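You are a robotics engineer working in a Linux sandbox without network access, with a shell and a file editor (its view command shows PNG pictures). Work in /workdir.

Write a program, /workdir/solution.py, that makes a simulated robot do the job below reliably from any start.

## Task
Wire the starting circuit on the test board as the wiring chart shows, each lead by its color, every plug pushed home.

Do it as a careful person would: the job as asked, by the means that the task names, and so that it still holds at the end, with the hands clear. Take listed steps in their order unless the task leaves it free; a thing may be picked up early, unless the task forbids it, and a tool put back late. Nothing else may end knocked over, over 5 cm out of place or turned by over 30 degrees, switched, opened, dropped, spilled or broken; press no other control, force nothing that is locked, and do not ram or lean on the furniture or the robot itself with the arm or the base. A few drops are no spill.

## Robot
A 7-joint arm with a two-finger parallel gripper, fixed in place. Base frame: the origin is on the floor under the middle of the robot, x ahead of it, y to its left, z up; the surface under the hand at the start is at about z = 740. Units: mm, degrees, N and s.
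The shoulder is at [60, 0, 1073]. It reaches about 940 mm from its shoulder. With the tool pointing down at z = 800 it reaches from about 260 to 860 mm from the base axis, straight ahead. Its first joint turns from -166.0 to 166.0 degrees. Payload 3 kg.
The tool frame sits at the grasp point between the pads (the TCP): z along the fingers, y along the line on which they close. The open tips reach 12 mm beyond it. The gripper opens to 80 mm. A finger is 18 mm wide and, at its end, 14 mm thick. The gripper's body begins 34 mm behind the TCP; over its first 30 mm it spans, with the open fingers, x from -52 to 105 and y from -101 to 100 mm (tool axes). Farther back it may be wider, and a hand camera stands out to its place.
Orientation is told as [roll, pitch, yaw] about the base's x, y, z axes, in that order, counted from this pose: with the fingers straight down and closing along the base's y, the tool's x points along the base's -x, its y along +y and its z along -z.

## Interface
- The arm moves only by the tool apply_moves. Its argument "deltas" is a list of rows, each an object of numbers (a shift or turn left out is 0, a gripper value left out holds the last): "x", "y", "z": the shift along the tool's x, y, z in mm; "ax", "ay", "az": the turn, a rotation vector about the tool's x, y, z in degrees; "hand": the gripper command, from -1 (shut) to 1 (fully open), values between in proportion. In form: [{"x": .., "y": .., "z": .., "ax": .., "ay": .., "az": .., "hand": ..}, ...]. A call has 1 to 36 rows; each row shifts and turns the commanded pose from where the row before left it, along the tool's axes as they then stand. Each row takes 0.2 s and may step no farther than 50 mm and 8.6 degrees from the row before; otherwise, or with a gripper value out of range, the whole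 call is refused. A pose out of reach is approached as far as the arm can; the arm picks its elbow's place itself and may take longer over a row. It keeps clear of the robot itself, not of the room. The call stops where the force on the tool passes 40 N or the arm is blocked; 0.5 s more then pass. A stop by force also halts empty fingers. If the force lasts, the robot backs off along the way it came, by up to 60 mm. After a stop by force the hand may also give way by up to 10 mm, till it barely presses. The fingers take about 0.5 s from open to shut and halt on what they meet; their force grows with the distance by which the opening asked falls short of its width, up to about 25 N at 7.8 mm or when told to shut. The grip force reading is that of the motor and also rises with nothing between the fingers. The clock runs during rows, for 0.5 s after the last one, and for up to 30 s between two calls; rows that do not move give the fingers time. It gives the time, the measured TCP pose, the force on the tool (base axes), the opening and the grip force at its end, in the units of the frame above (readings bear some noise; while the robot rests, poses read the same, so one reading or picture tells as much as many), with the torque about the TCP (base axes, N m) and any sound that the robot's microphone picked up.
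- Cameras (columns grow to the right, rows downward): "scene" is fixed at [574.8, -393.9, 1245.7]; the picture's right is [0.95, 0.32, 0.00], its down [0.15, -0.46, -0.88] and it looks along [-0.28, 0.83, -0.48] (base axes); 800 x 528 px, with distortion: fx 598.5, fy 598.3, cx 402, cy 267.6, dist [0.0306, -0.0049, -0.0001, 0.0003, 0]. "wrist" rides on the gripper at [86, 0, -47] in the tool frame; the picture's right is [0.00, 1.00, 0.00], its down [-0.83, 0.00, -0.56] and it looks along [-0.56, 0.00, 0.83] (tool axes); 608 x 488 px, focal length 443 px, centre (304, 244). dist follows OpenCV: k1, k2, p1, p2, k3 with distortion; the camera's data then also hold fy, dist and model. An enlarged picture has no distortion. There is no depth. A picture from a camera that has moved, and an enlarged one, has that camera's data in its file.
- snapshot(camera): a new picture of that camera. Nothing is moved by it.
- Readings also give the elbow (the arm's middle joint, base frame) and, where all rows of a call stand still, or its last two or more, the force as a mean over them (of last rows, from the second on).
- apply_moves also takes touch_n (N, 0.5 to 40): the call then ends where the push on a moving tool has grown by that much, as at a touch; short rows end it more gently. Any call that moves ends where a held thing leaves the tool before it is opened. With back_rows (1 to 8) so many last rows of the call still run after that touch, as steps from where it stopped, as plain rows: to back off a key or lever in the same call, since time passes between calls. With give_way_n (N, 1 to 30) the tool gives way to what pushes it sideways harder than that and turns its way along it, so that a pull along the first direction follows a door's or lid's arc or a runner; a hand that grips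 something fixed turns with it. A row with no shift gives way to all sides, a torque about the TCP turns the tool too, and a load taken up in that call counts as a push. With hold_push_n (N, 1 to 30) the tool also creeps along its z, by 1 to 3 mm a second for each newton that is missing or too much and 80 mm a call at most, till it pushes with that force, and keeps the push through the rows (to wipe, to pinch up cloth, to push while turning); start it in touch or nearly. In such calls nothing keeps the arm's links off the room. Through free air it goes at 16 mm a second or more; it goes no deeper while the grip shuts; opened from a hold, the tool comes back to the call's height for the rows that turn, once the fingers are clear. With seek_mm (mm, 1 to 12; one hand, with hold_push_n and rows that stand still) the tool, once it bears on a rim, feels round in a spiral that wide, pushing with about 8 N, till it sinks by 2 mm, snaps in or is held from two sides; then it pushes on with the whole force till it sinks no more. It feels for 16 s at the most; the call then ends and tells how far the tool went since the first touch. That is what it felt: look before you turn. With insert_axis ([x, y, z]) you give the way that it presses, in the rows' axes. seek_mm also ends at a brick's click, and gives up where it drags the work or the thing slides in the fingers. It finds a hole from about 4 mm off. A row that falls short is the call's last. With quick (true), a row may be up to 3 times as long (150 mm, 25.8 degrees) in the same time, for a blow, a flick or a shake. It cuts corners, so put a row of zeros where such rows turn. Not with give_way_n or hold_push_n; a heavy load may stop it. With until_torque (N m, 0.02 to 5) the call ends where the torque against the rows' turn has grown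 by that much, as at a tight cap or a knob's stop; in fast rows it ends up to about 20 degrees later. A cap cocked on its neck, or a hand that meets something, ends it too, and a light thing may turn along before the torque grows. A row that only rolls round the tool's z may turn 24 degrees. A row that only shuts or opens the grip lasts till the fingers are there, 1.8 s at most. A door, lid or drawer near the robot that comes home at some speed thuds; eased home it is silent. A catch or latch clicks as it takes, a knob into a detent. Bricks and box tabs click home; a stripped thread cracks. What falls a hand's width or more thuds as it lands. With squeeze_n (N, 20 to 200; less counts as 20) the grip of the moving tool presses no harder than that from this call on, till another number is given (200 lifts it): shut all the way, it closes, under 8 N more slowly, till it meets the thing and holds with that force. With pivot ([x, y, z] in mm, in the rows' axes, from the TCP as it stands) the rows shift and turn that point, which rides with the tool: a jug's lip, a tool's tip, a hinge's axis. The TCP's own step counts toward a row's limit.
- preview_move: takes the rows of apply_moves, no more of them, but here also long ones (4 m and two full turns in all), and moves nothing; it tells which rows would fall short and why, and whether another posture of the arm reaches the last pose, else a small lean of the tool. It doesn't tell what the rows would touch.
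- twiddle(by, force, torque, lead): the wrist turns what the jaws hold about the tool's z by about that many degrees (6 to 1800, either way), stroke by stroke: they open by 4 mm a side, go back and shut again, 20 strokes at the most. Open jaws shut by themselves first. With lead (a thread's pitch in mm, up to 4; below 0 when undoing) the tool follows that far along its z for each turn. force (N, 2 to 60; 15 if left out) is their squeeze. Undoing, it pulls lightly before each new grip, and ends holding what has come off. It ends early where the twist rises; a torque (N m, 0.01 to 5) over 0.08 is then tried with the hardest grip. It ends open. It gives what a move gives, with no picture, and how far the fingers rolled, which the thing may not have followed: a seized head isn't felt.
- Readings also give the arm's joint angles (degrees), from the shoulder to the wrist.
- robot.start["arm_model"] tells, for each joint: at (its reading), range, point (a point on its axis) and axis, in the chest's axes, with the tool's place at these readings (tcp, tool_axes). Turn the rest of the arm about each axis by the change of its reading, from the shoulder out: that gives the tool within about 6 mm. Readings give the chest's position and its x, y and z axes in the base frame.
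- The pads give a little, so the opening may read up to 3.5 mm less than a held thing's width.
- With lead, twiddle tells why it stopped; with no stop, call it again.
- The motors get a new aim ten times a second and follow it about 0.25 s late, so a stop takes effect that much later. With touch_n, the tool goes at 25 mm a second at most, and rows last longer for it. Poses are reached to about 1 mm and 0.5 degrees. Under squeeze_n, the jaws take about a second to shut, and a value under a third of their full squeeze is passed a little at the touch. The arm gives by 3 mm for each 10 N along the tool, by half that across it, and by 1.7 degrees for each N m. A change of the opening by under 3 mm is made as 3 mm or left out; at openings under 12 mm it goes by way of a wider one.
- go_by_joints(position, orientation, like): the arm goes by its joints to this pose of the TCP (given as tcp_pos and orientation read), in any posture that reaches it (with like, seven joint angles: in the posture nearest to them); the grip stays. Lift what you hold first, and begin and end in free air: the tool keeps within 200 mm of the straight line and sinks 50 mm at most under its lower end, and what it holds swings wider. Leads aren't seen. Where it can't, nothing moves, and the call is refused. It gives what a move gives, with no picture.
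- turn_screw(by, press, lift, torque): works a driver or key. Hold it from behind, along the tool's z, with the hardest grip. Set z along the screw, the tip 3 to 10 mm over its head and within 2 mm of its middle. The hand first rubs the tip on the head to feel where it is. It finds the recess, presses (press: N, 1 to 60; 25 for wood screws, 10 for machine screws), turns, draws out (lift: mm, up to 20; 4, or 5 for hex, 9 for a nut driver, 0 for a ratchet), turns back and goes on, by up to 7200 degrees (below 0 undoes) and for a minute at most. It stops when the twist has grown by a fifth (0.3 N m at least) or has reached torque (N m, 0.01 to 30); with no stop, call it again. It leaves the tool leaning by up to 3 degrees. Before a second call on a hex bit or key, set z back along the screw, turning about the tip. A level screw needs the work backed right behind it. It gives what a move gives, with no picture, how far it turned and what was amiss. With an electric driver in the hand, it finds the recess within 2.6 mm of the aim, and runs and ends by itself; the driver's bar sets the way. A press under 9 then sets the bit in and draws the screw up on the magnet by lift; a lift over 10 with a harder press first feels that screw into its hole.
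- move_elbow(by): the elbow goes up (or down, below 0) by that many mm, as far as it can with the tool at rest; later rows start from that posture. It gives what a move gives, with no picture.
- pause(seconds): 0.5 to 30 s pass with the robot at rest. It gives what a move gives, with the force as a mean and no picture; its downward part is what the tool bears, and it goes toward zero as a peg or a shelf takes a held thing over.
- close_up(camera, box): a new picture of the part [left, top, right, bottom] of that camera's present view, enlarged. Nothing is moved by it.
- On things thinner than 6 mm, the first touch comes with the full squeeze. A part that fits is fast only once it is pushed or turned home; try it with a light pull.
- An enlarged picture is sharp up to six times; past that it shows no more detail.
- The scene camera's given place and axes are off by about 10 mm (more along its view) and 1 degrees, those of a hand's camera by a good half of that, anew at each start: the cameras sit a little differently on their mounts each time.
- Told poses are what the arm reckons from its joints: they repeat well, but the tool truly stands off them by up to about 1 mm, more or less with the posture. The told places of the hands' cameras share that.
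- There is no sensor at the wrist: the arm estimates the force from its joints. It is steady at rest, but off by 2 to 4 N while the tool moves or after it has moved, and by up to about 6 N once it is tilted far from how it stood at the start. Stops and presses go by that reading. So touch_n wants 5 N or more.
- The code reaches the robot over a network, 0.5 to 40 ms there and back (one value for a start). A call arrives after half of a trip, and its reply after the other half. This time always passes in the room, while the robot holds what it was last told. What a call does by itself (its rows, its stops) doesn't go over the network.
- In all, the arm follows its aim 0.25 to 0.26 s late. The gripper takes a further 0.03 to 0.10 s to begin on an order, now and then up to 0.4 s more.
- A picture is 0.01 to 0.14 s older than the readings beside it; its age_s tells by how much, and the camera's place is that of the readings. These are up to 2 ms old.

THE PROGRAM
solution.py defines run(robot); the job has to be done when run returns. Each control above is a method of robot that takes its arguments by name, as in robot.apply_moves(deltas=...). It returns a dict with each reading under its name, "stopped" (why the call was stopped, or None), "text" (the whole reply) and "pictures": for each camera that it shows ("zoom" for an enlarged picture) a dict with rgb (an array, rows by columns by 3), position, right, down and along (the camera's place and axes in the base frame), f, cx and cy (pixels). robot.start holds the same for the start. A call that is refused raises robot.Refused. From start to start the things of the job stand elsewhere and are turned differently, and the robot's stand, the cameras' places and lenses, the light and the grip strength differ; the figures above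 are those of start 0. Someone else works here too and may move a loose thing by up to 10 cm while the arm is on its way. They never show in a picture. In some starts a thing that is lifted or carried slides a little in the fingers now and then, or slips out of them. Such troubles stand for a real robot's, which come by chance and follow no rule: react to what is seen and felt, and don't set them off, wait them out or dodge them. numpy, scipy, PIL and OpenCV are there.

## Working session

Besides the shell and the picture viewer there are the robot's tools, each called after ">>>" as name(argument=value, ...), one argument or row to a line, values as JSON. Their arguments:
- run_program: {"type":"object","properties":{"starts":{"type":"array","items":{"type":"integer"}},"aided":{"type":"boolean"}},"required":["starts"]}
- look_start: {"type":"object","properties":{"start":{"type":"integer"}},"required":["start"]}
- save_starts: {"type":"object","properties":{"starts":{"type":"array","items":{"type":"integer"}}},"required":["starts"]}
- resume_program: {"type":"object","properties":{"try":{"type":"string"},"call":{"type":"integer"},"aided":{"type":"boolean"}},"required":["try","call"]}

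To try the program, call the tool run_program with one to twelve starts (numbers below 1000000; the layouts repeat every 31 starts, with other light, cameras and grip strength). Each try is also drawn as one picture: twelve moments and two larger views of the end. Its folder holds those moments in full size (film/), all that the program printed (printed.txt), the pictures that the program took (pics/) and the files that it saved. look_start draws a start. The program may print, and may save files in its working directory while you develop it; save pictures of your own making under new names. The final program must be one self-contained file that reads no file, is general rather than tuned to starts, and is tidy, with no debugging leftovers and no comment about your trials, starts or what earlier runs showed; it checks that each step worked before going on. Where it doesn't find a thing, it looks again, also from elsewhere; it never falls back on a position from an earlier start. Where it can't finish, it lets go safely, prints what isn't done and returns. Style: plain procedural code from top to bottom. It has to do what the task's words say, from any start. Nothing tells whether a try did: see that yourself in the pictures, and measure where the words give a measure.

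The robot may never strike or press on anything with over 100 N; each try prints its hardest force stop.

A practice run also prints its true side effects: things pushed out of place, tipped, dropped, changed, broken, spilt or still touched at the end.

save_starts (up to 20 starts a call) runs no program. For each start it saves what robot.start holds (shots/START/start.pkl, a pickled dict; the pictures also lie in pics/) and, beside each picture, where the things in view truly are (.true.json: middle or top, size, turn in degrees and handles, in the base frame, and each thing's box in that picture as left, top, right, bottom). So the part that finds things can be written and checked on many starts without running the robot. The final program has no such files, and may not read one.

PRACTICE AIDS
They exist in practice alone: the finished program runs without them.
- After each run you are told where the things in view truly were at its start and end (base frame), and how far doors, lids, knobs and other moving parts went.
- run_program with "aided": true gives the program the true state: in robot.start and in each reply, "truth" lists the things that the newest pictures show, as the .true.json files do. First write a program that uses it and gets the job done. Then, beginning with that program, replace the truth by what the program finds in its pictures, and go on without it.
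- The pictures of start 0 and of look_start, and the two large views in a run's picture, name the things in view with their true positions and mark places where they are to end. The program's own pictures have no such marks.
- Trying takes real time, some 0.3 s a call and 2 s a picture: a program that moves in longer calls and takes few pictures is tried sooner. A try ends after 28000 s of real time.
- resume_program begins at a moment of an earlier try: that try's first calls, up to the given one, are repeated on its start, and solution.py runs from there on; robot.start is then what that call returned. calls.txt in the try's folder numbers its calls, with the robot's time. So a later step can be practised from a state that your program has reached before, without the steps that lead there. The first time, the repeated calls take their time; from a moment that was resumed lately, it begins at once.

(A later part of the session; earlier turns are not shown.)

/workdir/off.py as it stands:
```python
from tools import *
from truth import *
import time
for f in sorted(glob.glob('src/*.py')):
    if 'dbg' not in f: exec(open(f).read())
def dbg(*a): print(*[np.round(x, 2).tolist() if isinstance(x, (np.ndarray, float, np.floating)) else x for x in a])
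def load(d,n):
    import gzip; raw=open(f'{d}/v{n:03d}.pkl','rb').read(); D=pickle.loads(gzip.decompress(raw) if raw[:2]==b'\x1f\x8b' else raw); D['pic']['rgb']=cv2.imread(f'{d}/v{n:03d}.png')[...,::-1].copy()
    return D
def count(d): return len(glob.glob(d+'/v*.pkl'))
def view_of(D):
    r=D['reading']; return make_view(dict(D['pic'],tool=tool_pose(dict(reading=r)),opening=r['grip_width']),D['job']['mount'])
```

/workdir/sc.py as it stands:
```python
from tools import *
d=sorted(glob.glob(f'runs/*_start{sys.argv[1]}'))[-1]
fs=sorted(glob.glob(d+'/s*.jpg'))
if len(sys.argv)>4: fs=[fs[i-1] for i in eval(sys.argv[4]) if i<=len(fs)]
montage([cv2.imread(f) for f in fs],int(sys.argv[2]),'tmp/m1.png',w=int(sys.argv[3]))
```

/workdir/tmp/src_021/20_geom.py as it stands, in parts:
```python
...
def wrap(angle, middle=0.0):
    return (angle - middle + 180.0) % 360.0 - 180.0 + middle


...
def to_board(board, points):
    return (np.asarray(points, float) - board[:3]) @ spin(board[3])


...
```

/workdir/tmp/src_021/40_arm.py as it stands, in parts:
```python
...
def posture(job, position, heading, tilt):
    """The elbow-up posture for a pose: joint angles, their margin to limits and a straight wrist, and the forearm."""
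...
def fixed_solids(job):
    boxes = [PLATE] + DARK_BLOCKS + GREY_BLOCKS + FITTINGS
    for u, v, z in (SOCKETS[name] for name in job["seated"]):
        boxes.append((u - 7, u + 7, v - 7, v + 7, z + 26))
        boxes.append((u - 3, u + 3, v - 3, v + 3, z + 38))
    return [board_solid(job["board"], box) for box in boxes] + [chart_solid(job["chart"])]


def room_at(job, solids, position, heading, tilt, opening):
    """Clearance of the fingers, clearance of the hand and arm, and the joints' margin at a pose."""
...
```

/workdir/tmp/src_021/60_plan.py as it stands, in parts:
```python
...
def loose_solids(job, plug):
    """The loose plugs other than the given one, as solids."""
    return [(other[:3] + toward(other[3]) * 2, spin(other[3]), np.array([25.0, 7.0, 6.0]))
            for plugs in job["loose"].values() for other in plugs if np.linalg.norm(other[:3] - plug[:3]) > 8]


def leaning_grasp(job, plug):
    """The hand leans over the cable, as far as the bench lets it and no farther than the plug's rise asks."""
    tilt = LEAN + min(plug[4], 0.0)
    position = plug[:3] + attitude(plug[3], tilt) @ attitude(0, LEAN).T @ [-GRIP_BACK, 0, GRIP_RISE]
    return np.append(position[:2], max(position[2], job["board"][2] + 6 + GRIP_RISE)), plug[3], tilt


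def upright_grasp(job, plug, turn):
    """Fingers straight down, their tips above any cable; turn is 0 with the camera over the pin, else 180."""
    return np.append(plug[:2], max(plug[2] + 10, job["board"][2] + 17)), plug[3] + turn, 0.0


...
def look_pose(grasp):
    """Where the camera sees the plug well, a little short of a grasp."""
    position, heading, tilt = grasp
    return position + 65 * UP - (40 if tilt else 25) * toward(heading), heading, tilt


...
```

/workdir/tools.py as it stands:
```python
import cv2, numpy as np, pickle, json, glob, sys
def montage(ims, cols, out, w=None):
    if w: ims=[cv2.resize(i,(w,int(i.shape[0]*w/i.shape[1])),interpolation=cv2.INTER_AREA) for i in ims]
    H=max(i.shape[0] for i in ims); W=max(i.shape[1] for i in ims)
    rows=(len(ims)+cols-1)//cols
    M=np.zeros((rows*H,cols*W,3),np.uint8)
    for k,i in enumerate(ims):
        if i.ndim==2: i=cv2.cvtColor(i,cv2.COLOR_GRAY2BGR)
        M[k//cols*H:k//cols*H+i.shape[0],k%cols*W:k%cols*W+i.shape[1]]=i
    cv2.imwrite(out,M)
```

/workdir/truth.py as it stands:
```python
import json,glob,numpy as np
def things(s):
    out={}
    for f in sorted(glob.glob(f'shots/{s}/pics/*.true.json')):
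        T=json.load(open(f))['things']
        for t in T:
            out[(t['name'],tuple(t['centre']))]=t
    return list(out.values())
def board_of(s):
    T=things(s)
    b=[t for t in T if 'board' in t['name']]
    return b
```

View /workdir/tmp/m1.png

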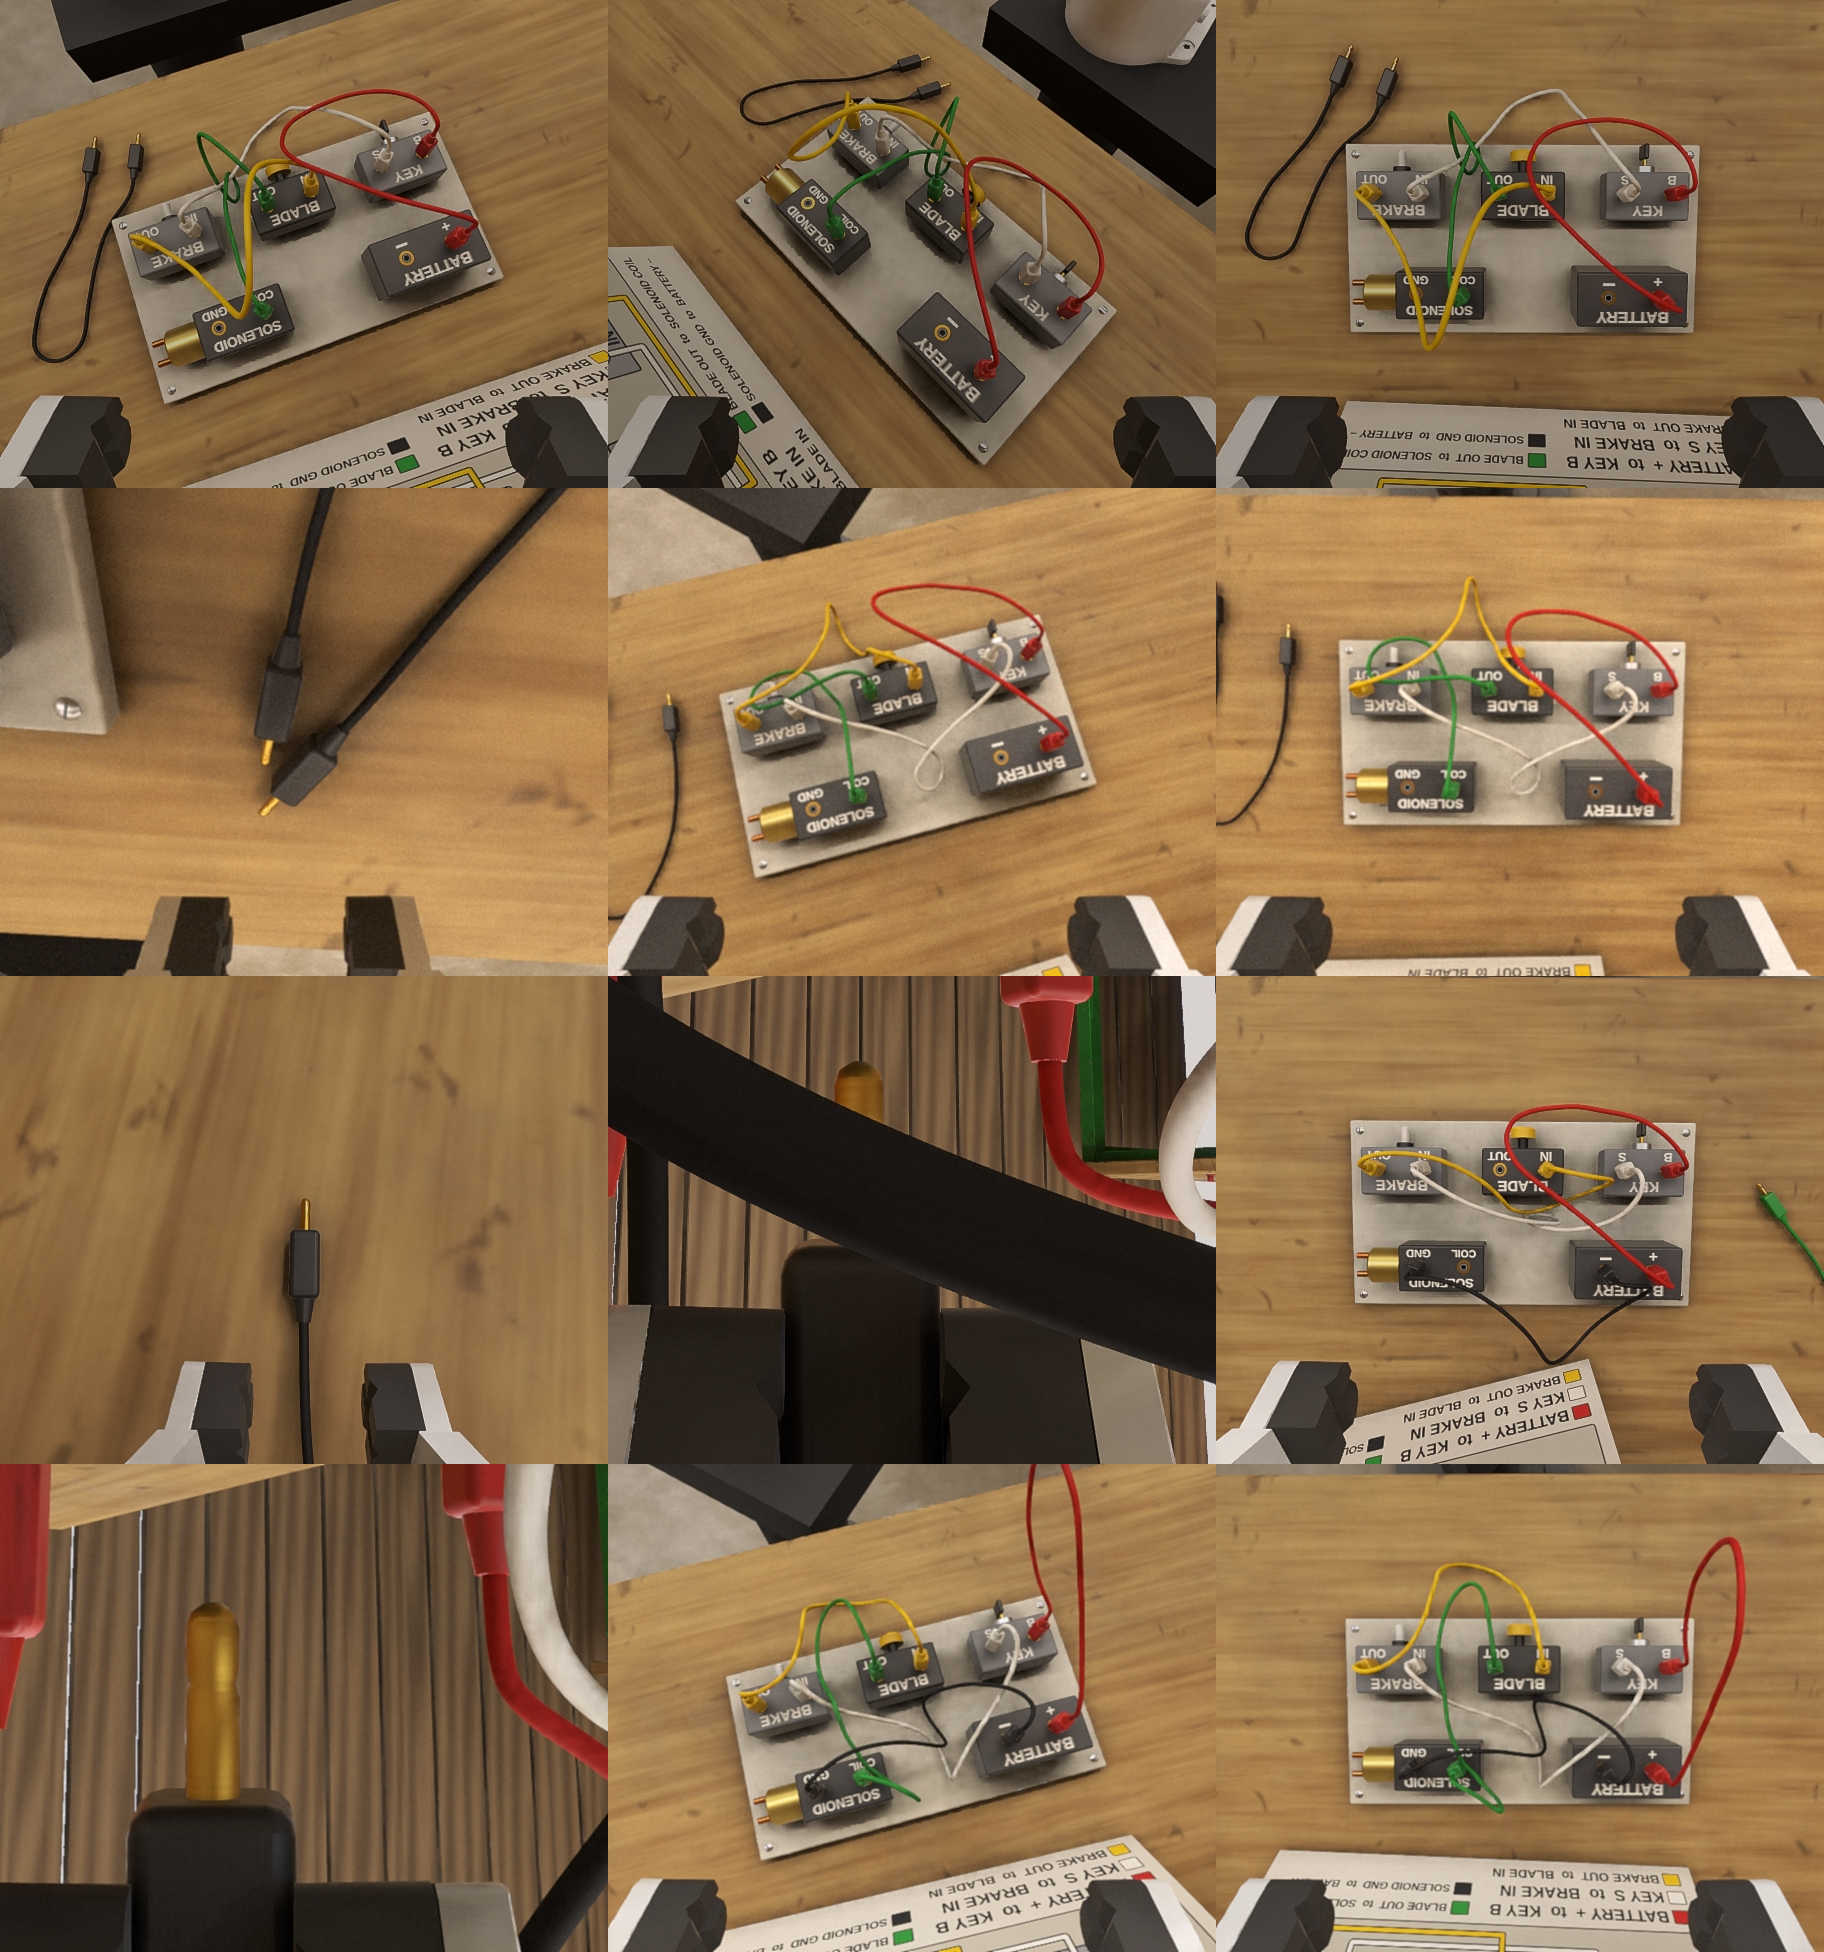

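```bash
cd /workdir && grep -n -A14 'close 0.71 \[-315.24' runs/021_start9/log.txt | cut -c1-200; grep -n -B3 'close 0.71 \[-315.24' runs/021_start9/log.txt | cut -c1-200;  grep -n -B12 -A8 '^cable 0.65' runs/021_start11/log.txt | cut -c1-200
```

```text
217:   close 0.71 [-315.24, -12.34, 8.31] -101.98 rise -1.72
218-   mv t=231.4 n=2 [-315.7, -11.8, 38.7] sw -35 tilt 0 F [1.5, 1.2, 0.7] w 26.2 [-120, -43, 145, 113, 40, 37, 11]  
219-   mv t=232.5 n=3 [-315.0, -12.6, 22.0] sw -35 tilt -0 F [0.6, 1.1, 1.9] w 26.2 [-119, -46, 145, 112, 45, 36, 8]  
220-   mv t=233.2 n=1 [-315.2, -12.5, 18.0] sw -35 tilt -0 F [0.9, 2.2, -0.3] w 26.2 [-119, -46, 145, 112, 45, 36, 9]  
221-   mv t=234.0 n=1 [-315.0, -12.3, 17.0] sw -35 tilt -0 F [0.8, 2.4, 1.5] w 26.2 [-119, -46, 145, 112, 45, 36, 8]  
222-   mv t=234.9 n=1 [-315.0, -12.3, 17.0] sw -35 tilt -0 F [0.7, 2.6, 1.8] w 15.0 [-119, -46, 145, 112, 45, 36, 8]  
223-   mv t=235.8 n=1 [-315.0, -12.3, 17.0] sw -35 tilt -0 F [0.8, 2.6, 1.8] w 26.0 [-119, -46, 145, 112, 45, 36, 8]  
224-take: missed 26.0
225-   mv t=236.7 n=2 [-314.4, -12.8, 57.3] sw -35 tilt -0 F [0.6, 1.6, 0.1] w 26.0 [-116, -42, 141, 114, 42, 39, 10]  
226-   mv t=238.4 n=5 [-315.3, -11.8, 220.4] sw -35 tilt -0 F [0.4, 1.0, 1.1] w 26.0 [-104, -25, 126, 115, 25, 53, 20]  
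227-   mv t=239.9 n=0 [-315.0, -11.3, 220.4] sw -35 tilt -0 F [1.6, 1.1, -0.1] w 26.0 [-135, -16, 159, 115, 8, 49, 32]  
228-   mv t=241.4 n=5 [-330.4, -41.6, 364.9] sw -25 tilt 30 F [0.5, 1.5, 0.8] w 80.0 [-126, -28, 140, 80, 25, 108, 14]  
229-   mv t=242.1 n=1 [-330.2, -41.5, 366.2] sw -25 tilt 30 F [0.0, 1.9, -1.1] w 80.0 [-126, -28, 140, 79, 25, 108, 14]  
230-   pic 26
231-   plug green 0.91 [-314.86, -12.67, 6.0] -99.61
214-   mv t=229.3 n=2 [-310.1, 12.7, 81.1] sw -35 tilt 0 F [1.8, 1.5, 1.0] w 26.2 [-120, -40, 143, 110, 37, 41, 13]  
215-   pic 25
216-   plug green 0.92 [-315.35, -11.17, 6.0] -103.04
217:   close 0.71 [-315.24, -12.34, 8.31] -101.98 rise -1.72
641-   mv t=753.8 n=1 [-0.8, 117.8, 366.0] sw -8 tilt 30 F [-1.5, -0.7, -1.2] w 80.0 [51, 32, 8, 66, 2, 112, 13]  
642-   pic 69
643-   plug black 0.9 [225.57, -80.21, 6.0] -91.16
644-   plug black 0.89 [235.76, -108.68, 6.0] -118.1
645-== wire black ['SOLENOID GND', 'BATTERY -'] [32, 191, 0] t 754.8
646-shift None
647-   mv t=767.4 n=1 [-1.1, 117.4, 366.2] sw -8 tilt 30 F [-1.3, -1.1, 0.0] w 80.0 [50, 32, 8, 67, 3, 112, 13]  
648-   mv t=773.8 n=29 [176.6, -101.9, 220.3] sw 197 tilt 0 F [0.6, -1.6, 1.0] w 25.6 [56, -22, -19, 159, -11, 42, -184]  
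649-   mv t=775.1 n=4 [175.4, -101.7, 101.9] sw 196 tilt -0 F [-0.5, -0.2, 1.3] w 25.6 [60, 0, -22, 161, 0, 18, -191]  
650-   pic 70
651-   mv t=777.0 n=2 [229.8, -97.2, 81.4] sw 204 tilt 0 F [-1.0, -0.3, 1.5] w 25.6 [54, 7, -22, 158, 12, 16, -208]  
652-   pic 71
653:cable 0.65 [408.87, 219.32, 748.34, 32.44, 0.0]
654-   mv t=779.2 n=2 [224.0, -66.8, 36.6] sw 205 tilt -0 F [-0.1, -1.6, 0.4] w 25.6 [41, 18, -7, 152, 10, 10, -208]  
655-   mv t=780.7 n=5 [222.7, -67.9, 15.8] sw 204 tilt -0 F [-0.5, -0.6, 1.0] w 25.6 [31, 22, 1, 151, -1, 7, -199]  
656-   mv t=781.6 n=1 [222.8, -68.0, 15.6] sw 204 tilt -0 F [-0.3, 0.1, 1.4] w 11.2 [31, 22, 1, 151, -1, 7, -199]  
657-   mv t=782.6 n=1 [222.9, -67.9, 15.6] sw 204 tilt -0 F [-0.4, 0.2, 1.3] w 26.3 [31, 22, 1, 151, -1, 7, -199]  
658-   mv t=783.5 n=2 [222.2, -68.5, 55.7] sw 204 tilt 0 F [-0.1, -0.3, 0.7] w 26.3 [24, 14, 6, 153, -7, 13, -195]  
659-   mv t=785.1 n=5 [222.5, -67.4, 219.9] sw 204 tilt 0 F [0.0, -0.9, -1.2] w 26.3 [24, -14, 8, 152, 3, 42, -202]  
660-   mv t=792.1 n=32 [27.0, 98.4, 350.0] sw -21 tilt 45 F [-1.0, -2.3, -0.6] w 80.0 [27, 41, 36, 64, 1, 121, 34]  
661-   mv t=792.8 n=1 [27.4, 98.3, 349.5] sw -21 tilt 45 F [-0.7, -1.5, -0.7] w 80.0 [27, 40, 36, 65, 1, 120, 34]  
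```

```bash
cd /workdir && python - <<'P'
from tools import *
import glob
ims=[cv2.imread(f'runs/021_start9/v{n:03d}.png') for n in (18,19,20,21,22,25)]
montage(ims,3,'tmp/m1.png',w=608)
P
grep -n -E '   mv' runs/021_start9/log.txt | sed -n '1,8p;95,125p' | cut -c1-140
```

```text
1:   mv t=3.7 n=3 [479.0, 74.9, 1120.3] sw -9 tilt -0 F [-0.3, 1.1, -0.9] w 80.0 [9, -23, 1, 136, 0, 68, 10]  
2:   mv t=7.2 n=1 [642.9, -80.3, 1122.6] sw -0 tilt 34 F [-0.6, 2.3, 0.2] w 80.0 [-6, 33, -2, 62, 1, 119, -1]  
5:   mv t=11.4 n=2 [1.5, 24.2, 321.2] sw 0 tilt 30 F [1.1, 2.2, 0.6] w 80.0 [-5, 26, -2, 82, 0, 103, -1]  
8:   mv t=13.2 n=1 [2.5, 19.0, 339.8] sw 0 tilt 30 F [0.0, 1.2, -1.3] w 80.0 [-5, 25, -2, 80, 0, 105, -1]  
9:   mv t=16.1 n=12 [-56.4, -1.2, 342.3] sw -81 tilt 20 F [-0.5, 0.7, 0.9] w 80.0 [-1, 3, -6, 114, 21, 70, 66]  
10:   mv t=17.2 n=3 [-56.8, -0.6, 252.0] sw -81 tilt 20 F [1.1, 1.8, 0.7] w 80.0 [-1, 9, -5, 119, 24, 60, 62]  
13:   mv t=19.5 n=3 [-58.5, -0.8, 341.1] sw -80 tilt 20 F [-1.2, 1.4, -1.2] w 80.0 [-1, 3, -5, 114, 21, 70, 66]  
14:   mv t=22.6 n=17 [-5.5, 63.1, 340.5] sw -6 tilt 41 F [0.3, 2.0, -0.9] w 80.0 [-6, 58, 0, 25, 3, 137, 6]  
160:   mv t=172.3 n=2 [-86.2, -53.1, 67.8] sw 28 tilt -41 F [0.8, 0.5, 8.6] w 11.6 [-64, 54, 61, 150, 22, -32, -80] snap 
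162:   mv t=173.0 n=1 [-86.2, -53.0, 67.8] sw 28 tilt -41 F [2.4, 0.5, 1.2] w 11.6 [-64, 54, 61, 150, 22, -32, -80]  
163:   mv t=173.9 n=1 [-86.3, -53.0, 67.8] sw 28 tilt -41 F [2.0, 0.6, 1.0] w 22.4 [-64, 54, 61, 150, 22, -32, -80]  
164:   mv t=175.6 n=6 [-66.9, -86.5, 113.1] sw 30 tilt -41 F [1.4, 1.5, 0.1] w 22.4 [-77, 45, 71, 158, 22, -27, -76]  
165:   mv t=177.2 n=5 [-67.0, -86.7, 219.4] sw 29 tilt -20 F [1.7, 1.5, 1.0] w 22.4 [-139, 12, 138, 154, 7, 18, -39]  
166:   mv t=178.0 n=1 [-67.1, -86.7, 221.0] sw 29 tilt -20 F [0.5, 0.8, -0.5] w 22.4 [-139, 12, 138, 154, 7, 18, -38]  
167:   mv t=178.8 n=0 [-67.1, -86.6, 221.0] sw 29 tilt -20 F [0.4, 0.8, -0.6] w 22.4 [-139, 12, 138, 154, 7, 18, -39]  
168:   mv t=181.2 n=9 [-330.7, -42.4, 364.8] sw -25 tilt 30 F [-1.3, 1.9, 1.6] w 79.6 [-126, -28, 140, 80, 25, 108, 14]  
169:   mv t=182.0 n=1 [-329.2, -41.4, 365.9] sw -25 tilt 30 F [0.9, 0.9, 0.9] w 79.6 [-126, -28, 140, 79, 25, 109, 14]  
179:   mv t=185.2 n=1 [-329.3, -41.4, 365.8] sw -25 tilt 30 F [0.8, 0.8, 0.9] w 79.6 [-126, -28, 140, 79, 25, 108, 14]  
180:   mv t=186.3 n=0 [-329.8, -41.3, 365.0] sw -25 tilt 30 F [0.4, 1.3, -0.2] w 79.6 [-132, -26, 147, 80, 22, 108, 16]  
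181:   mv t=188.3 n=7 [-329.4, 39.1, 221.1] sw -53 tilt -0 F [2.4, 0.7, 1.1] w 26.4 [-116, -32, 134, 102, 26, 58, 38]  
182:   mv t=189.6 n=4 [-329.3, 39.6, 101.1] sw -53 tilt -0 F [1.0, 1.5, 1.1] w 26.4 [-120, -43, 141, 103, 36, 47, 33]  
184:   mv t=191.5 n=2 [-378.0, 66.5, 82.5] sw -55 tilt 0 F [1.6, 0.2, 1.3] w 26.4 [-123, -52, 143, 90, 37, 52, 37]  
187:   mv t=193.7 n=2 [-389.9, 45.6, 35.3] sw -55 tilt -0 F [0.7, 1.3, 0.8] w 26.4 [-120, -56, 143, 92, 43, 47, 33]  
188:   mv t=195.2 n=5 [-390.3, 45.1, 12.9] sw -54 tilt -0 F [-0.3, 1.7, 3.6] w 26.4 [-120, -58, 144, 91, 44, 46, 32]  
189:   mv t=196.1 n=1 [-390.2, 45.0, 12.9] sw -54 tilt -0 F [0.4, 0.7, 0.9] w 2.7 [-120, -58, 144, 91, 44, 46, 32]  
190:   mv t=201.3 n=20 [-364.7, -69.2, 440.0] sw -54 tilt -0 F [0.2, 0.1, -1.2] w 2.7 [-80, -3, 110, 101, 3, 78, 55]  
191:   mv t=207.6 n=29 [-429.4, 72.7, 135.4] sw -148 tilt 49 F [0.1, 2.1, 0.5] w 2.7 [-116, -45, 139, 103, 112, 41, 68]  
192:   mv t=209.5 n=7 [-430.3, 70.9, 30.8] sw -149 tilt 49 F [1.4, 0.9, 1.3] w 2.7 [-117, -59, 140, 97, 126, 45, 61]  
193:   mv t=210.8 n=4 [-430.6, 72.9, 19.1] sw -149 tilt 49 F [0.7, 1.7, 1.5] w 2.7 [-118, -61, 141, 96, 126, 45, 61]  
194:   mv t=211.7 n=1 [-430.6, 72.6, 18.8] sw -148 tilt 49 F [0.7, 0.4, 0.9] w 23.8 [-118, -61, 141, 96, 126, 45, 61]  
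195:   mv t=213.1 n=4 [-430.2, 71.8, 68.4] sw -148 tilt 49 F [0.2, 0.7, -0.1] w 23.8 [-115, -55, 138, 100, 121, 45, 65]  
196:   mv t=214.6 n=5 [-429.5, 72.2, 220.2] sw -148 tilt 49 F [1.5, 0.0, 0.6] w 23.8 [-108, -38, 130, 105, 102, 42, 78]  
197:   mv t=215.7 n=0 [-429.7, 72.4, 220.3] sw -148 tilt 49 F [-0.2, 0.7, 0.1] w 23.8 [-119, -33, 144, 105, 97, 36, 76]  
198:   mv t=220.0 n=19 [-331.2, -42.5, 366.2] sw -25 tilt 30 F [0.6, 2.4, -0.7] w 80.0 [-125, -28, 138, 79, 26, 109, 14]  
199:   mv t=220.7 n=1 [-330.1, -41.4, 364.7] sw -25 tilt 30 F [-0.9, 2.0, 1.2] w 80.0 [-125, -28, 138, 80, 26, 108, 13]  
209:   mv t=223.4 n=1 [-330.2, -41.4, 364.9] sw -25 tilt 30 F [-0.7, 2.0, 1.1] w 80.0 [-125, -28, 138, 80, 26, 108, 13]  
210:   mv t=224.5 n=0 [-330.2, -41.3, 365.0] sw -25 tilt 30 F [0.1, 1.2, -1.0] w 80.0 [-134, -25, 150, 80, 21, 106, 17]  
211:   mv t=226.0 n=5 [-363.0, 25.1, 221.4] sw -39 tilt 0 F [0.8, 1.5, -0.3] w 26.2 [-113, -33, 134, 101, 27, 58, 24]  
212:   mv t=227.3 n=4 [-363.8, 25.6, 101.2] sw -39 tilt -0 F [0.7, 1.6, 1.1] w 26.2 [-118, -43, 142, 102, 35, 47, 20]  
```

View /workdir/tmp/m1.png

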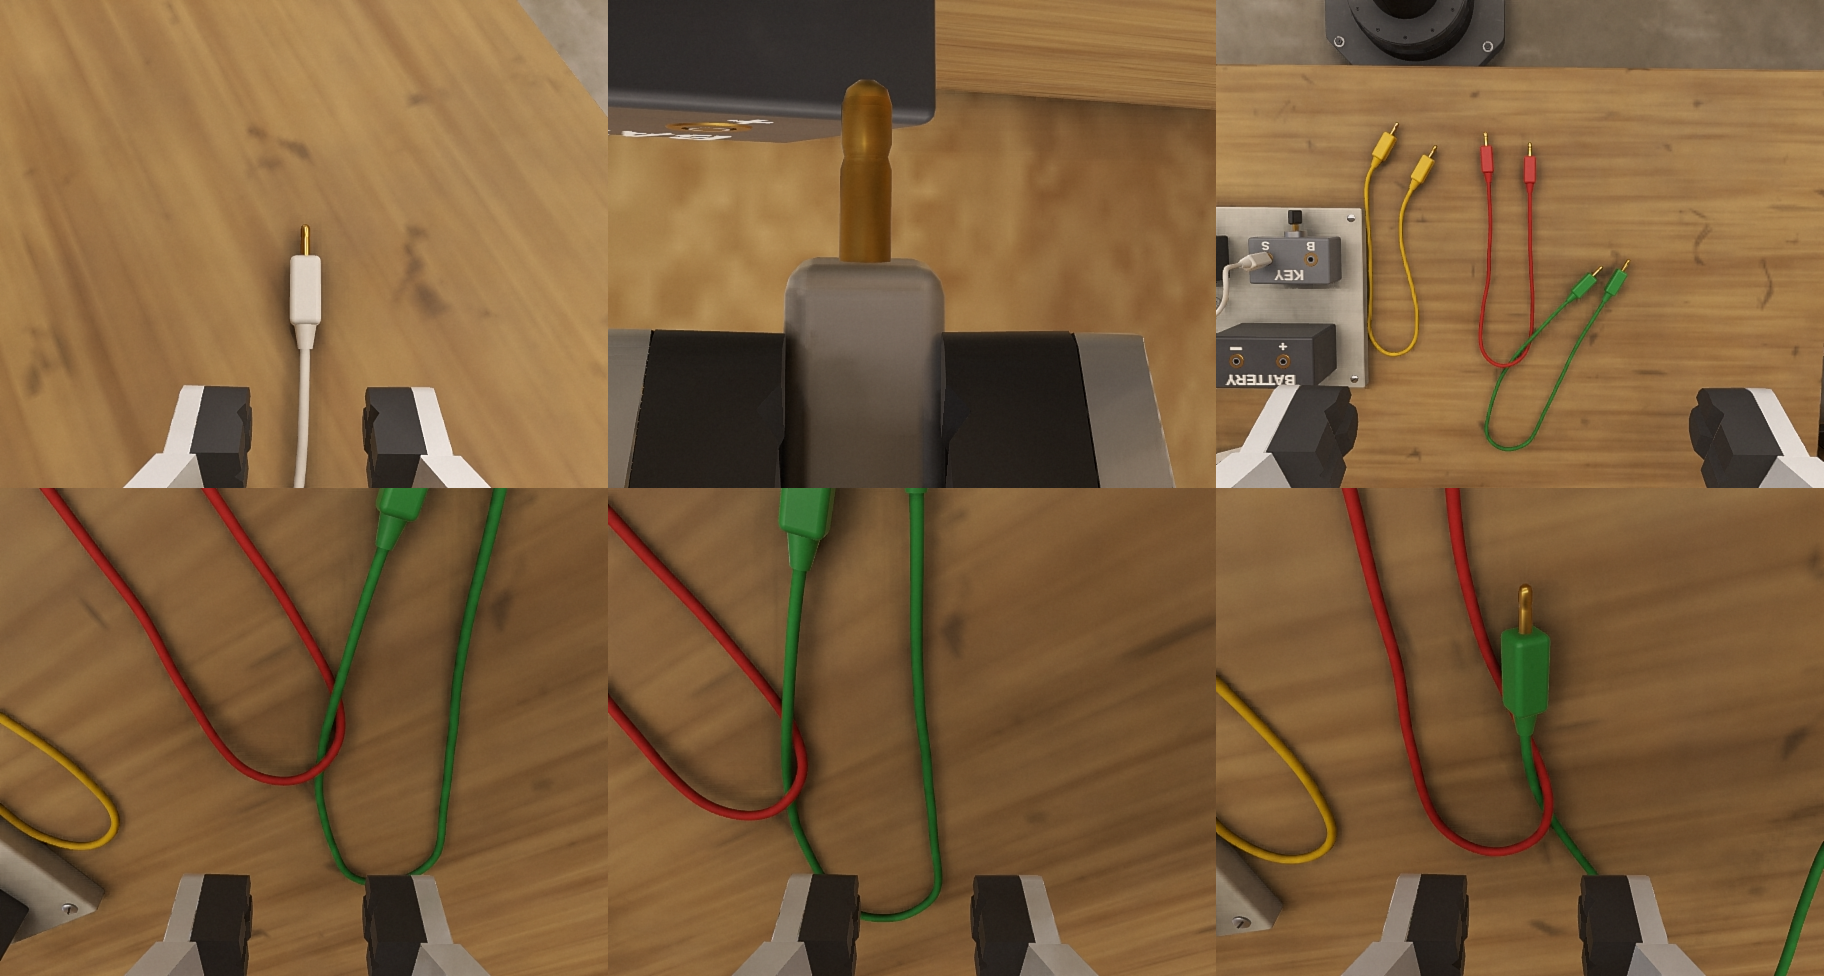

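```bash
cd /workdir
cat > t_6.py <<'P'
from off import *
d='runs/021_start6'; n=count(d)-3
D=load(d,n); job=dict(D['job'],tried=[],failed=[])
print(job['board'],job['loose']['black'])
for plug in job['loose']['black']:
    print(to_board(job['board'],plug[:3]).round(), wrap(plug[3]-job['board'][3]), 'r',np.linalg.norm(plug[:2]))
    solids=fixed_solids(job)+loose_solids(job,plug)
    for name,g in [('lean',leaning_grasp(job,plug))]+[(t,upright_grasp(job,plug,t)) for t in (0,180,18,-18)]:
        print(name,[np.round(room_at(job,solids,*p,26),1).tolist() for p in (g,look_pose(g))],posture(job,*g)[0].round())
print(job['limits'])
P
python t_6.py; grep -n -E 'plan|probe' runs/021_start10/log.txt | sed -n 12,20p; tail -3 runs/021_start10/calls.txt; grep -n -A12 'asked 20.5' runs/021_start10/log.txt | cut -c1-150;  grep -n -B8 'asked 20.5' runs/021_start10/log.txt | cut -c1-150
```

```text
[460.54347832  39.81381119 739.92205733 -90.12505499] [array([309.52690795, -89.83798588, 745.92205733, 155.375     ,
         0.        ]), array([ 297.83004433, -133.71444581,  745.92205733,  154.125     ,
          0.        ])]
[ 130. -151.    6.] -114.49994500549036 r 322.30074535055695
lean [[10.4, -6.0, 31.6], [20.7, 6.6, 36.6]] [-21.  27.   0. 142.   3.  60.   1.]
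0 [[10.4, 29.0, -0.7], [41.4, 46.4, -0.9]] [-20.  15.   0. 175.   0. -10.   5.]
180 [[10.4, 16.9, -0.7], [58.9, 60.5, -9.5]] [ -20.   15.    0.  175.    0.  -10. -175.]
18 [[9.1, 29.6, -0.7], [44.6, 52.8, -1.0]] [-20.  15.   0. 175.   0. -10. -13.]
-18 [[9.1, 11.6, -0.7], [42.5, 34.6, -1.2]] [-20.  15.   0. 175.   0. -10.  23.]
[ 174. -162.    6.] -115.74994500549036 r 326.46942938191773
lean [[10.6, -7.0, 33.1], [45.2, 6.2, 38.1]] [-28.  27.   0. 141.  -2.  61.  -1.]
0 [[10.6, 24.2, 0.4], [59.1, 46.0, 0.4]] [-29.  15.   0. 174.   0.  -9.  -3.]
180 [[10.6, 24.2, 0.4], [58.9, 82.5, -8.2]] [ -29.   15.    0.  174.    0.   -9. -183.]
18 [[9.3, 39.0, 0.4], [58.2, 66.0, 0.1]] [-29.  15.   0. 174.   0.  -9. -21.]
-18 [[9.3, 15.0, 0.4], [61.2, 36.3, 0.3]] [-29.  15.   0. 174.   0.  -9.  15.]
[[-164.  164.]
 [ -99.   99.]
 [-164.  164.]
 [   6.  174.]
 [-164.  164.]
 [ -33.  179.]
 [-209.  119.]]
251:probe [-3.04, -1.21, 13.94] asked 4   [-1.4, -3.4, 8.0]
258:probe [3.6, -0.11, 13.84] asked 4   [-1.8, -2.8, 8.2]
294:plan SOLENOID COIL 40.0 -20.0
308:probe [0.13, 0.13, 0.85] asked 20.5      snap [-1.5, -6.4, 20.0]
336:plan BLADE OUT 100.0 12.89
346:probe [-1.04, -0.32, 13.96] asked 4   [1.1, -3.6, 11.2]
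353:probe [-3.47, 0.2, 6.86] asked 13     [-0.8, -4.1, 16.1]
363:probe [0.24, 0.17, 0.27] asked 18    snap [2.0, -2.9, 14.0]
392:plan BRAKE OUT -65.0 25.0
668 878.3 s apply_moves
669 879.3 s pause
670 879.3 s snapshot
308:probe [0.13, 0.13, 0.85] asked 20.5      snap [-1.5, -6.4, 20.0]
309-   mv t=345.4 n=3 [61.2, 51.0, 68.9] sw 127 tilt -41 F [2.7, -2.4, 2.5] w 11.2 [50, 36, -8, 109, 36, 70, -155]  
310-   mv t=347.2 n=1 [61.3, 50.9, 69.1] sw 127 tilt -41 F [-0.2, -0.8, -2.4] w 23.3 [50, 36, -8, 109, 36, 70, -155]  
311-   mv t=349.1 n=7 [90.6, 76.1, 113.1] sw 130 tilt -41 F [-0.3, -2.6, -2.3] w 23.3 [48, 34, -8, 104, 33, 77, -153]  
312-   mv t=350.6 n=5 [90.4, 75.9, 219.8] sw 130 tilt -20 F [1.3, -1.1, -2.6] w 23.3 [55, 14, -10, 116, 20, 65, -141]  
313-   mv t=351.3 n=1 [90.3, 76.1, 220.1] sw 130 tilt -20 F [1.4, -1.0, -2.3] w 23.3 [55, 14, -10, 115, 19, 65, -141]  
314-   mv t=356.2 n=22 [330.5, -40.3, 365.7] sw 27 tilt 30 F [0.9, -1.4, -2.1] w 80.1 [40, 4, -16, 107, -9, 98, -20]  
315-   mv t=356.9 n=1 [330.1, -41.7, 365.8] sw 27 tilt 30 F [2.8, -0.6, -2.1] w 80.1 [40, 3, -16, 108, -9, 98, -19]  
316-   pic 32
317-   plug green 0.98 [279.86, -12.5, 6.0] 4.11
318-   plug black 0.96 [142.82, -132.28, 6.0] -128.33
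319-   plug black 0.93 [176.74, -156.68, 6.0] -127.71
320-== wire green ['BLADE OUT'] [0] t 357.9
300-hold 0.75 [18.12, -0.15, -9.5]
301-   scene 4 hover SOLENOID COIL
302-   mv t=338.8 n=3 [60.3, 51.0, 84.4] sw 127 tilt -41 F [0.1, -1.4, 0.4] w 11.2 [50, 34, -7, 110, 35, 71, -154]  
303-   mv t=340.1 n=4 [61.0, 51.1, 78.3] sw 127 tilt -41 F [2.3, -3.9, 2.3] w 11.2 [50, 34, -7, 110, 35, 71, -154]  
304-   mv t=341.2 n=3 [61.0, 51.1, 74.4] sw 127 tilt -41 F [2.1, -2.5, 2.3] w 11.2 [51, 35, -8, 109, 36, 71, -155]  
305-   mv t=342.3 n=3 [61.3, 51.1, 72.4] sw 127 tilt -41 F [1.4, -4.8, 9.9] w 11.2 [51, 35, -8, 109, 36, 71, -155]  
306-   mv t=343.4 n=3 [61.1, 51.4, 69.9] sw 127 tilt -41 F [-0.6, -5.8, 17.6] w 11.2 [50, 36, -8, 109, 36, 71, -155]  
307-   mv t=344.3 n=2 [61.2, 51.4, 68.5] sw 127 tilt -41 F [-1.5, -6.4, 20.0] w 11.2 [50, 36, -8, 109, 36, 71, -155] snap 
308:probe [0.13, 0.13, 0.85] asked 20.5      snap [-1.5, -6.4, 20.0]
```

```bash
cd /workdir && grep -E ' (34[2-9]|35[01]|41[0-6]|75[0-9]|81[0-9])\.[0-9] s' runs/021_start10/calls.txt | tr '\n' ';'; cp solution.py tmp/solution_021.py; cat > solution.py <<'P'
def run(robot):
    for cam in ("scene", "wrist"):
        for x in robot.snapshot(camera=cam)["truth"]:
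            if "green" in x["name"] and "plug" in x["name"]:
                print(cam, x)
P
```

```text
263 342.3 s apply_moves;264 343.4 s apply_moves;265 344.3 s apply_moves;266 345.4 s apply_moves;267 347.2 s apply_moves;268 349.1 s apply_moves;269 350.6 s apply_moves;270 351.3 s apply_moves;319 413.9 s apply_moves;320 414.6 s apply_moves;321 415.7 s pause;322 415.7 s snapshot;566 750.1 s apply_moves;567 751.0 s apply_moves;568 752.4 s apply_moves;569 753.9 s apply_moves;570 755.0 s move_elbow;571 756.5 s apply_moves;572 757.4 s apply_moves;573 758.4 s pause;574 758.4 s snapshot;575 759.3 s apply_moves;612 810.7 s apply_moves;613 811.4 s apply_moves;614 812.2 s move_elbow;615 817.2 s apply_moves;616 817.9 s apply_moves;617 818.9 s pause;618 818.9 s snapshot;
```

>>> resume_program(
  try="021_start10",
  call=270,
  aided=true,
)

```text
start 10: the program ran to its end; ended at 351 s after 2 calls; force stops 0; side effects: none; picture: runs/022_start10/film.png
truly, at the start (base frame, mm): red jumper lead middle [158.0, 714.0, 743.0]; red bullet plug middle [53.0, 642.0, 746.0], turned -46.0 degrees; red bullet plug middle [83.0, 610.0, 746.0], turned -46.0 degrees; white jumper lead middle [576.0, 251.0, 743.0]; white bullet plug middle [477.0, 170.0, 746.0], turned -41.0 degrees; white bullet plug middle [510.0, 141.0, 746.0], turned -41.0 degrees; yellow jumper lead middle [110.0, 591.0, 743.0]; yellow bullet plug middle [1.0, 524.0, 746.0], turned -48.0 degrees; yellow bullet plug middle [30.0, 491.0, 746.0], turned -48.0 degrees; green jumper lead middle [7.0, 655.0, 743.0]; green bullet plug middle [-112.0, 626.0, 746.0], turned -77.0 degrees; green bullet plug middle [-102.0, 583.0, 746.0], turned -77.0 degrees; black jumper lead middle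 [427.0, 226.0, 743.0]; black bullet plug middle [300.0, 230.0, 746.0], turned -86.0 degrees; black bullet plug middle [306.0, 188.0, 746.0], turned -82.0 degrees
truly, at the end (base frame, mm): red jumper lead middle [158.0, 714.0, 743.0]; red bullet plug middle [53.0, 642.0, 746.0], turned -46.0 degrees; red bullet plug middle [83.0, 610.0, 746.0], turned -46.0 degrees; white jumper lead middle [288.0, 440.0, 809.0]; white bullet plug middle [330.0, 329.0, 791.0], turned -20.0 degrees; white bullet plug middle [202.0, 457.0, 791.0], turned 5.0 degrees; yellow jumper lead middle [110.0, 591.0, 743.0]; yellow bullet plug middle [1.0, 524.0, 746.0], turned -48.0 degrees; yellow bullet plug middle [30.0, 491.0, 746.0], turned -48.0 degrees; green jumper lead middle [387.0, 373.0, 795.0]; green bullet plug middle [492.0, 213.0, 747.0], turned -130.0 degrees; green bullet plug middle [367.0, 418.0, 798.0], turned -5.0 degrees; black jumper lead middle [425.0, 236.0, 743.0]; black bullet plug middle [299.0, 229.0, 746.0], turned -82.0 degrees; black bullet plug middle [306.0, 188.0, 746.0], turned -81.0 degrees; wiring chart middle [501.0, 571.0, 873.0], turned -47.0 degrees
scene {'name': 'green bullet plug', 'centre': [492.0, 213.0, 747.0], 'size': [12.0, 12.0, 41.0], 'yaw': -130.0, 'tilt': 82, 'foot_top_z': [738.0, 757.0]}
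scene {'name': 'green bullet plug', 'centre': [367.0, 418.0, 798.0], 'size': [12.0, 12.0, 41.0], 'yaw': -5.0, 'tilt': 1, 'foot_top_z': [777.0, 819.0]}
wrist {'name': 'green bullet plug', 'centre': [492.0, 213.0, 747.0], 'size': [12.0, 12.0, 41.0], 'yaw': -130.0, 'tilt': 82, 'foot_top_z': [738.0, 757.0]}
wrist {'name': 'green bullet plug', 'centre': [367.0, 418.0, 798.0], 'size': [12.0, 12.0, 41.0], 'yaw': -5.0, 'tilt': 1, 'foot_top_z': [777.0, 819.0]}
```

>>> resume_program(
  try="021_start10",
  call=460,
  aided=true,
)

```text
start 10: the program ran to its end; ended at 615 s after 2 calls; force stops 0; side effects: none; picture: runs/023_start10/film.png
truly, at the start (base frame, mm): red jumper lead middle [158.0, 714.0, 743.0]; red bullet plug middle [53.0, 642.0, 746.0], turned -46.0 degrees; red bullet plug middle [83.0, 610.0, 746.0], turned -46.0 degrees; white jumper lead middle [576.0, 251.0, 743.0]; white bullet plug middle [477.0, 170.0, 746.0], turned -41.0 degrees; white bullet plug middle [510.0, 141.0, 746.0], turned -41.0 degrees; yellow jumper lead middle [110.0, 591.0, 743.0]; yellow bullet plug middle [1.0, 524.0, 746.0], turned -48.0 degrees; yellow bullet plug middle [30.0, 491.0, 746.0], turned -48.0 degrees; green jumper lead middle [7.0, 655.0, 743.0]; green bullet plug middle [-112.0, 626.0, 746.0], turned -77.0 degrees; green bullet plug middle [-102.0, 583.0, 746.0], turned -77.0 degrees; black jumper lead middle [427.0, 226.0, 743.0]; black bullet plug middle [300.0, 230.0, 746.0], turned -86.0 degrees; black bullet plug middle [306.0, 188.0, 746.0], turned -82.0 degrees
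truly, at the end (base frame, mm): red jumper lead middle [184.0, 474.0, 909.0]; red bullet plug middle [247.0, 539.0, 813.0], turned -101.0 degrees; red bullet plug middle [172.0, 487.0, 791.0], turned 154.0 degrees; white jumper lead middle [292.0, 439.0, 805.0]; white bullet plug middle [330.0, 329.0, 791.0], turned -20.0 degrees; white bullet plug middle [202.0, 457.0, 791.0], turned 5.0 degrees; yellow jumper lead middle [264.0, 328.0, 800.0]; yellow bullet plug middle [360.0, 299.0, 791.0], turned -20.0 degrees; yellow bullet plug middle [251.0, 408.0, 791.0], turned -140.0 degrees; green jumper lead middle [317.0, 384.0, 821.0]; green bullet plug middle [281.0, 378.0, 791.0], turned -34.0 degrees; green bullet plug middle [368.0, 419.0, 800.0], turned -22.0 degrees; black jumper lead middle [422.0, 234.0, 743.0]; black bullet plug middle [299.0, 229.0, 746.0], turned -82.0 degrees; black bullet plug middle [300.0, 186.0, 746.0], turned -76.0 degrees; wiring chart middle [501.0, 571.0, 873.0], turned -47.0 degrees
scene {'name': 'green bullet plug', 'centre': [281.0, 378.0, 791.0], 'size': [12.0, 12.0, 41.0], 'yaw': -34.0, 'tilt': 1, 'foot_top_z': [770.0, 811.0]}
scene {'name': 'green bullet plug', 'centre': [368.0, 419.0, 800.0], 'size': [12.0, 12.0, 41.0], 'yaw': -22.0, 'tilt': 1, 'foot_top_z': [779.0, 821.0]}
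wrist {'name': 'green bullet plug', 'centre': [281.0, 378.0, 791.0], 'size': [12.0, 12.0, 41.0], 'yaw': -34.0, 'tilt': 1, 'foot_top_z': [770.0, 811.0]}
wrist {'name': 'green bullet plug', 'centre': [368.0, 419.0, 800.0], 'size': [12.0, 12.0, 41.0], 'yaw': -22.0, 'tilt': 1, 'foot_top_z': [779.0, 821.0]}
```

```bash
cd /workdir && sed -n 460p runs/021_start10/calls.txt; python sc.py 10 3 600 "[4,5,6,7,9,10,11,12]"
```

```text
460 614.9 s apply_movesTraceback (most recent call last):
  File "/workdir/sc.py", line 5, in <module>
    montage([cv2.imread(f) for f in fs],int(sys.argv[2]),'tmp/m1.png',w=int(sys.argv[3]))
    ~~~~~~~^^^^^^^^^^^^^^^^^^^^^^^^^^^^^^^^^^^^^^^^^^^^^^^^^^^^^^^^^^^^^^^^^^^^^^^^^^^^^^
  File "/workdir/tools.py", line 4, in montage
    H=max(i.shape[0] for i in ims); W=max(i.shape[1] for i in ims)
ValueError: max() iterable argument is empty
```

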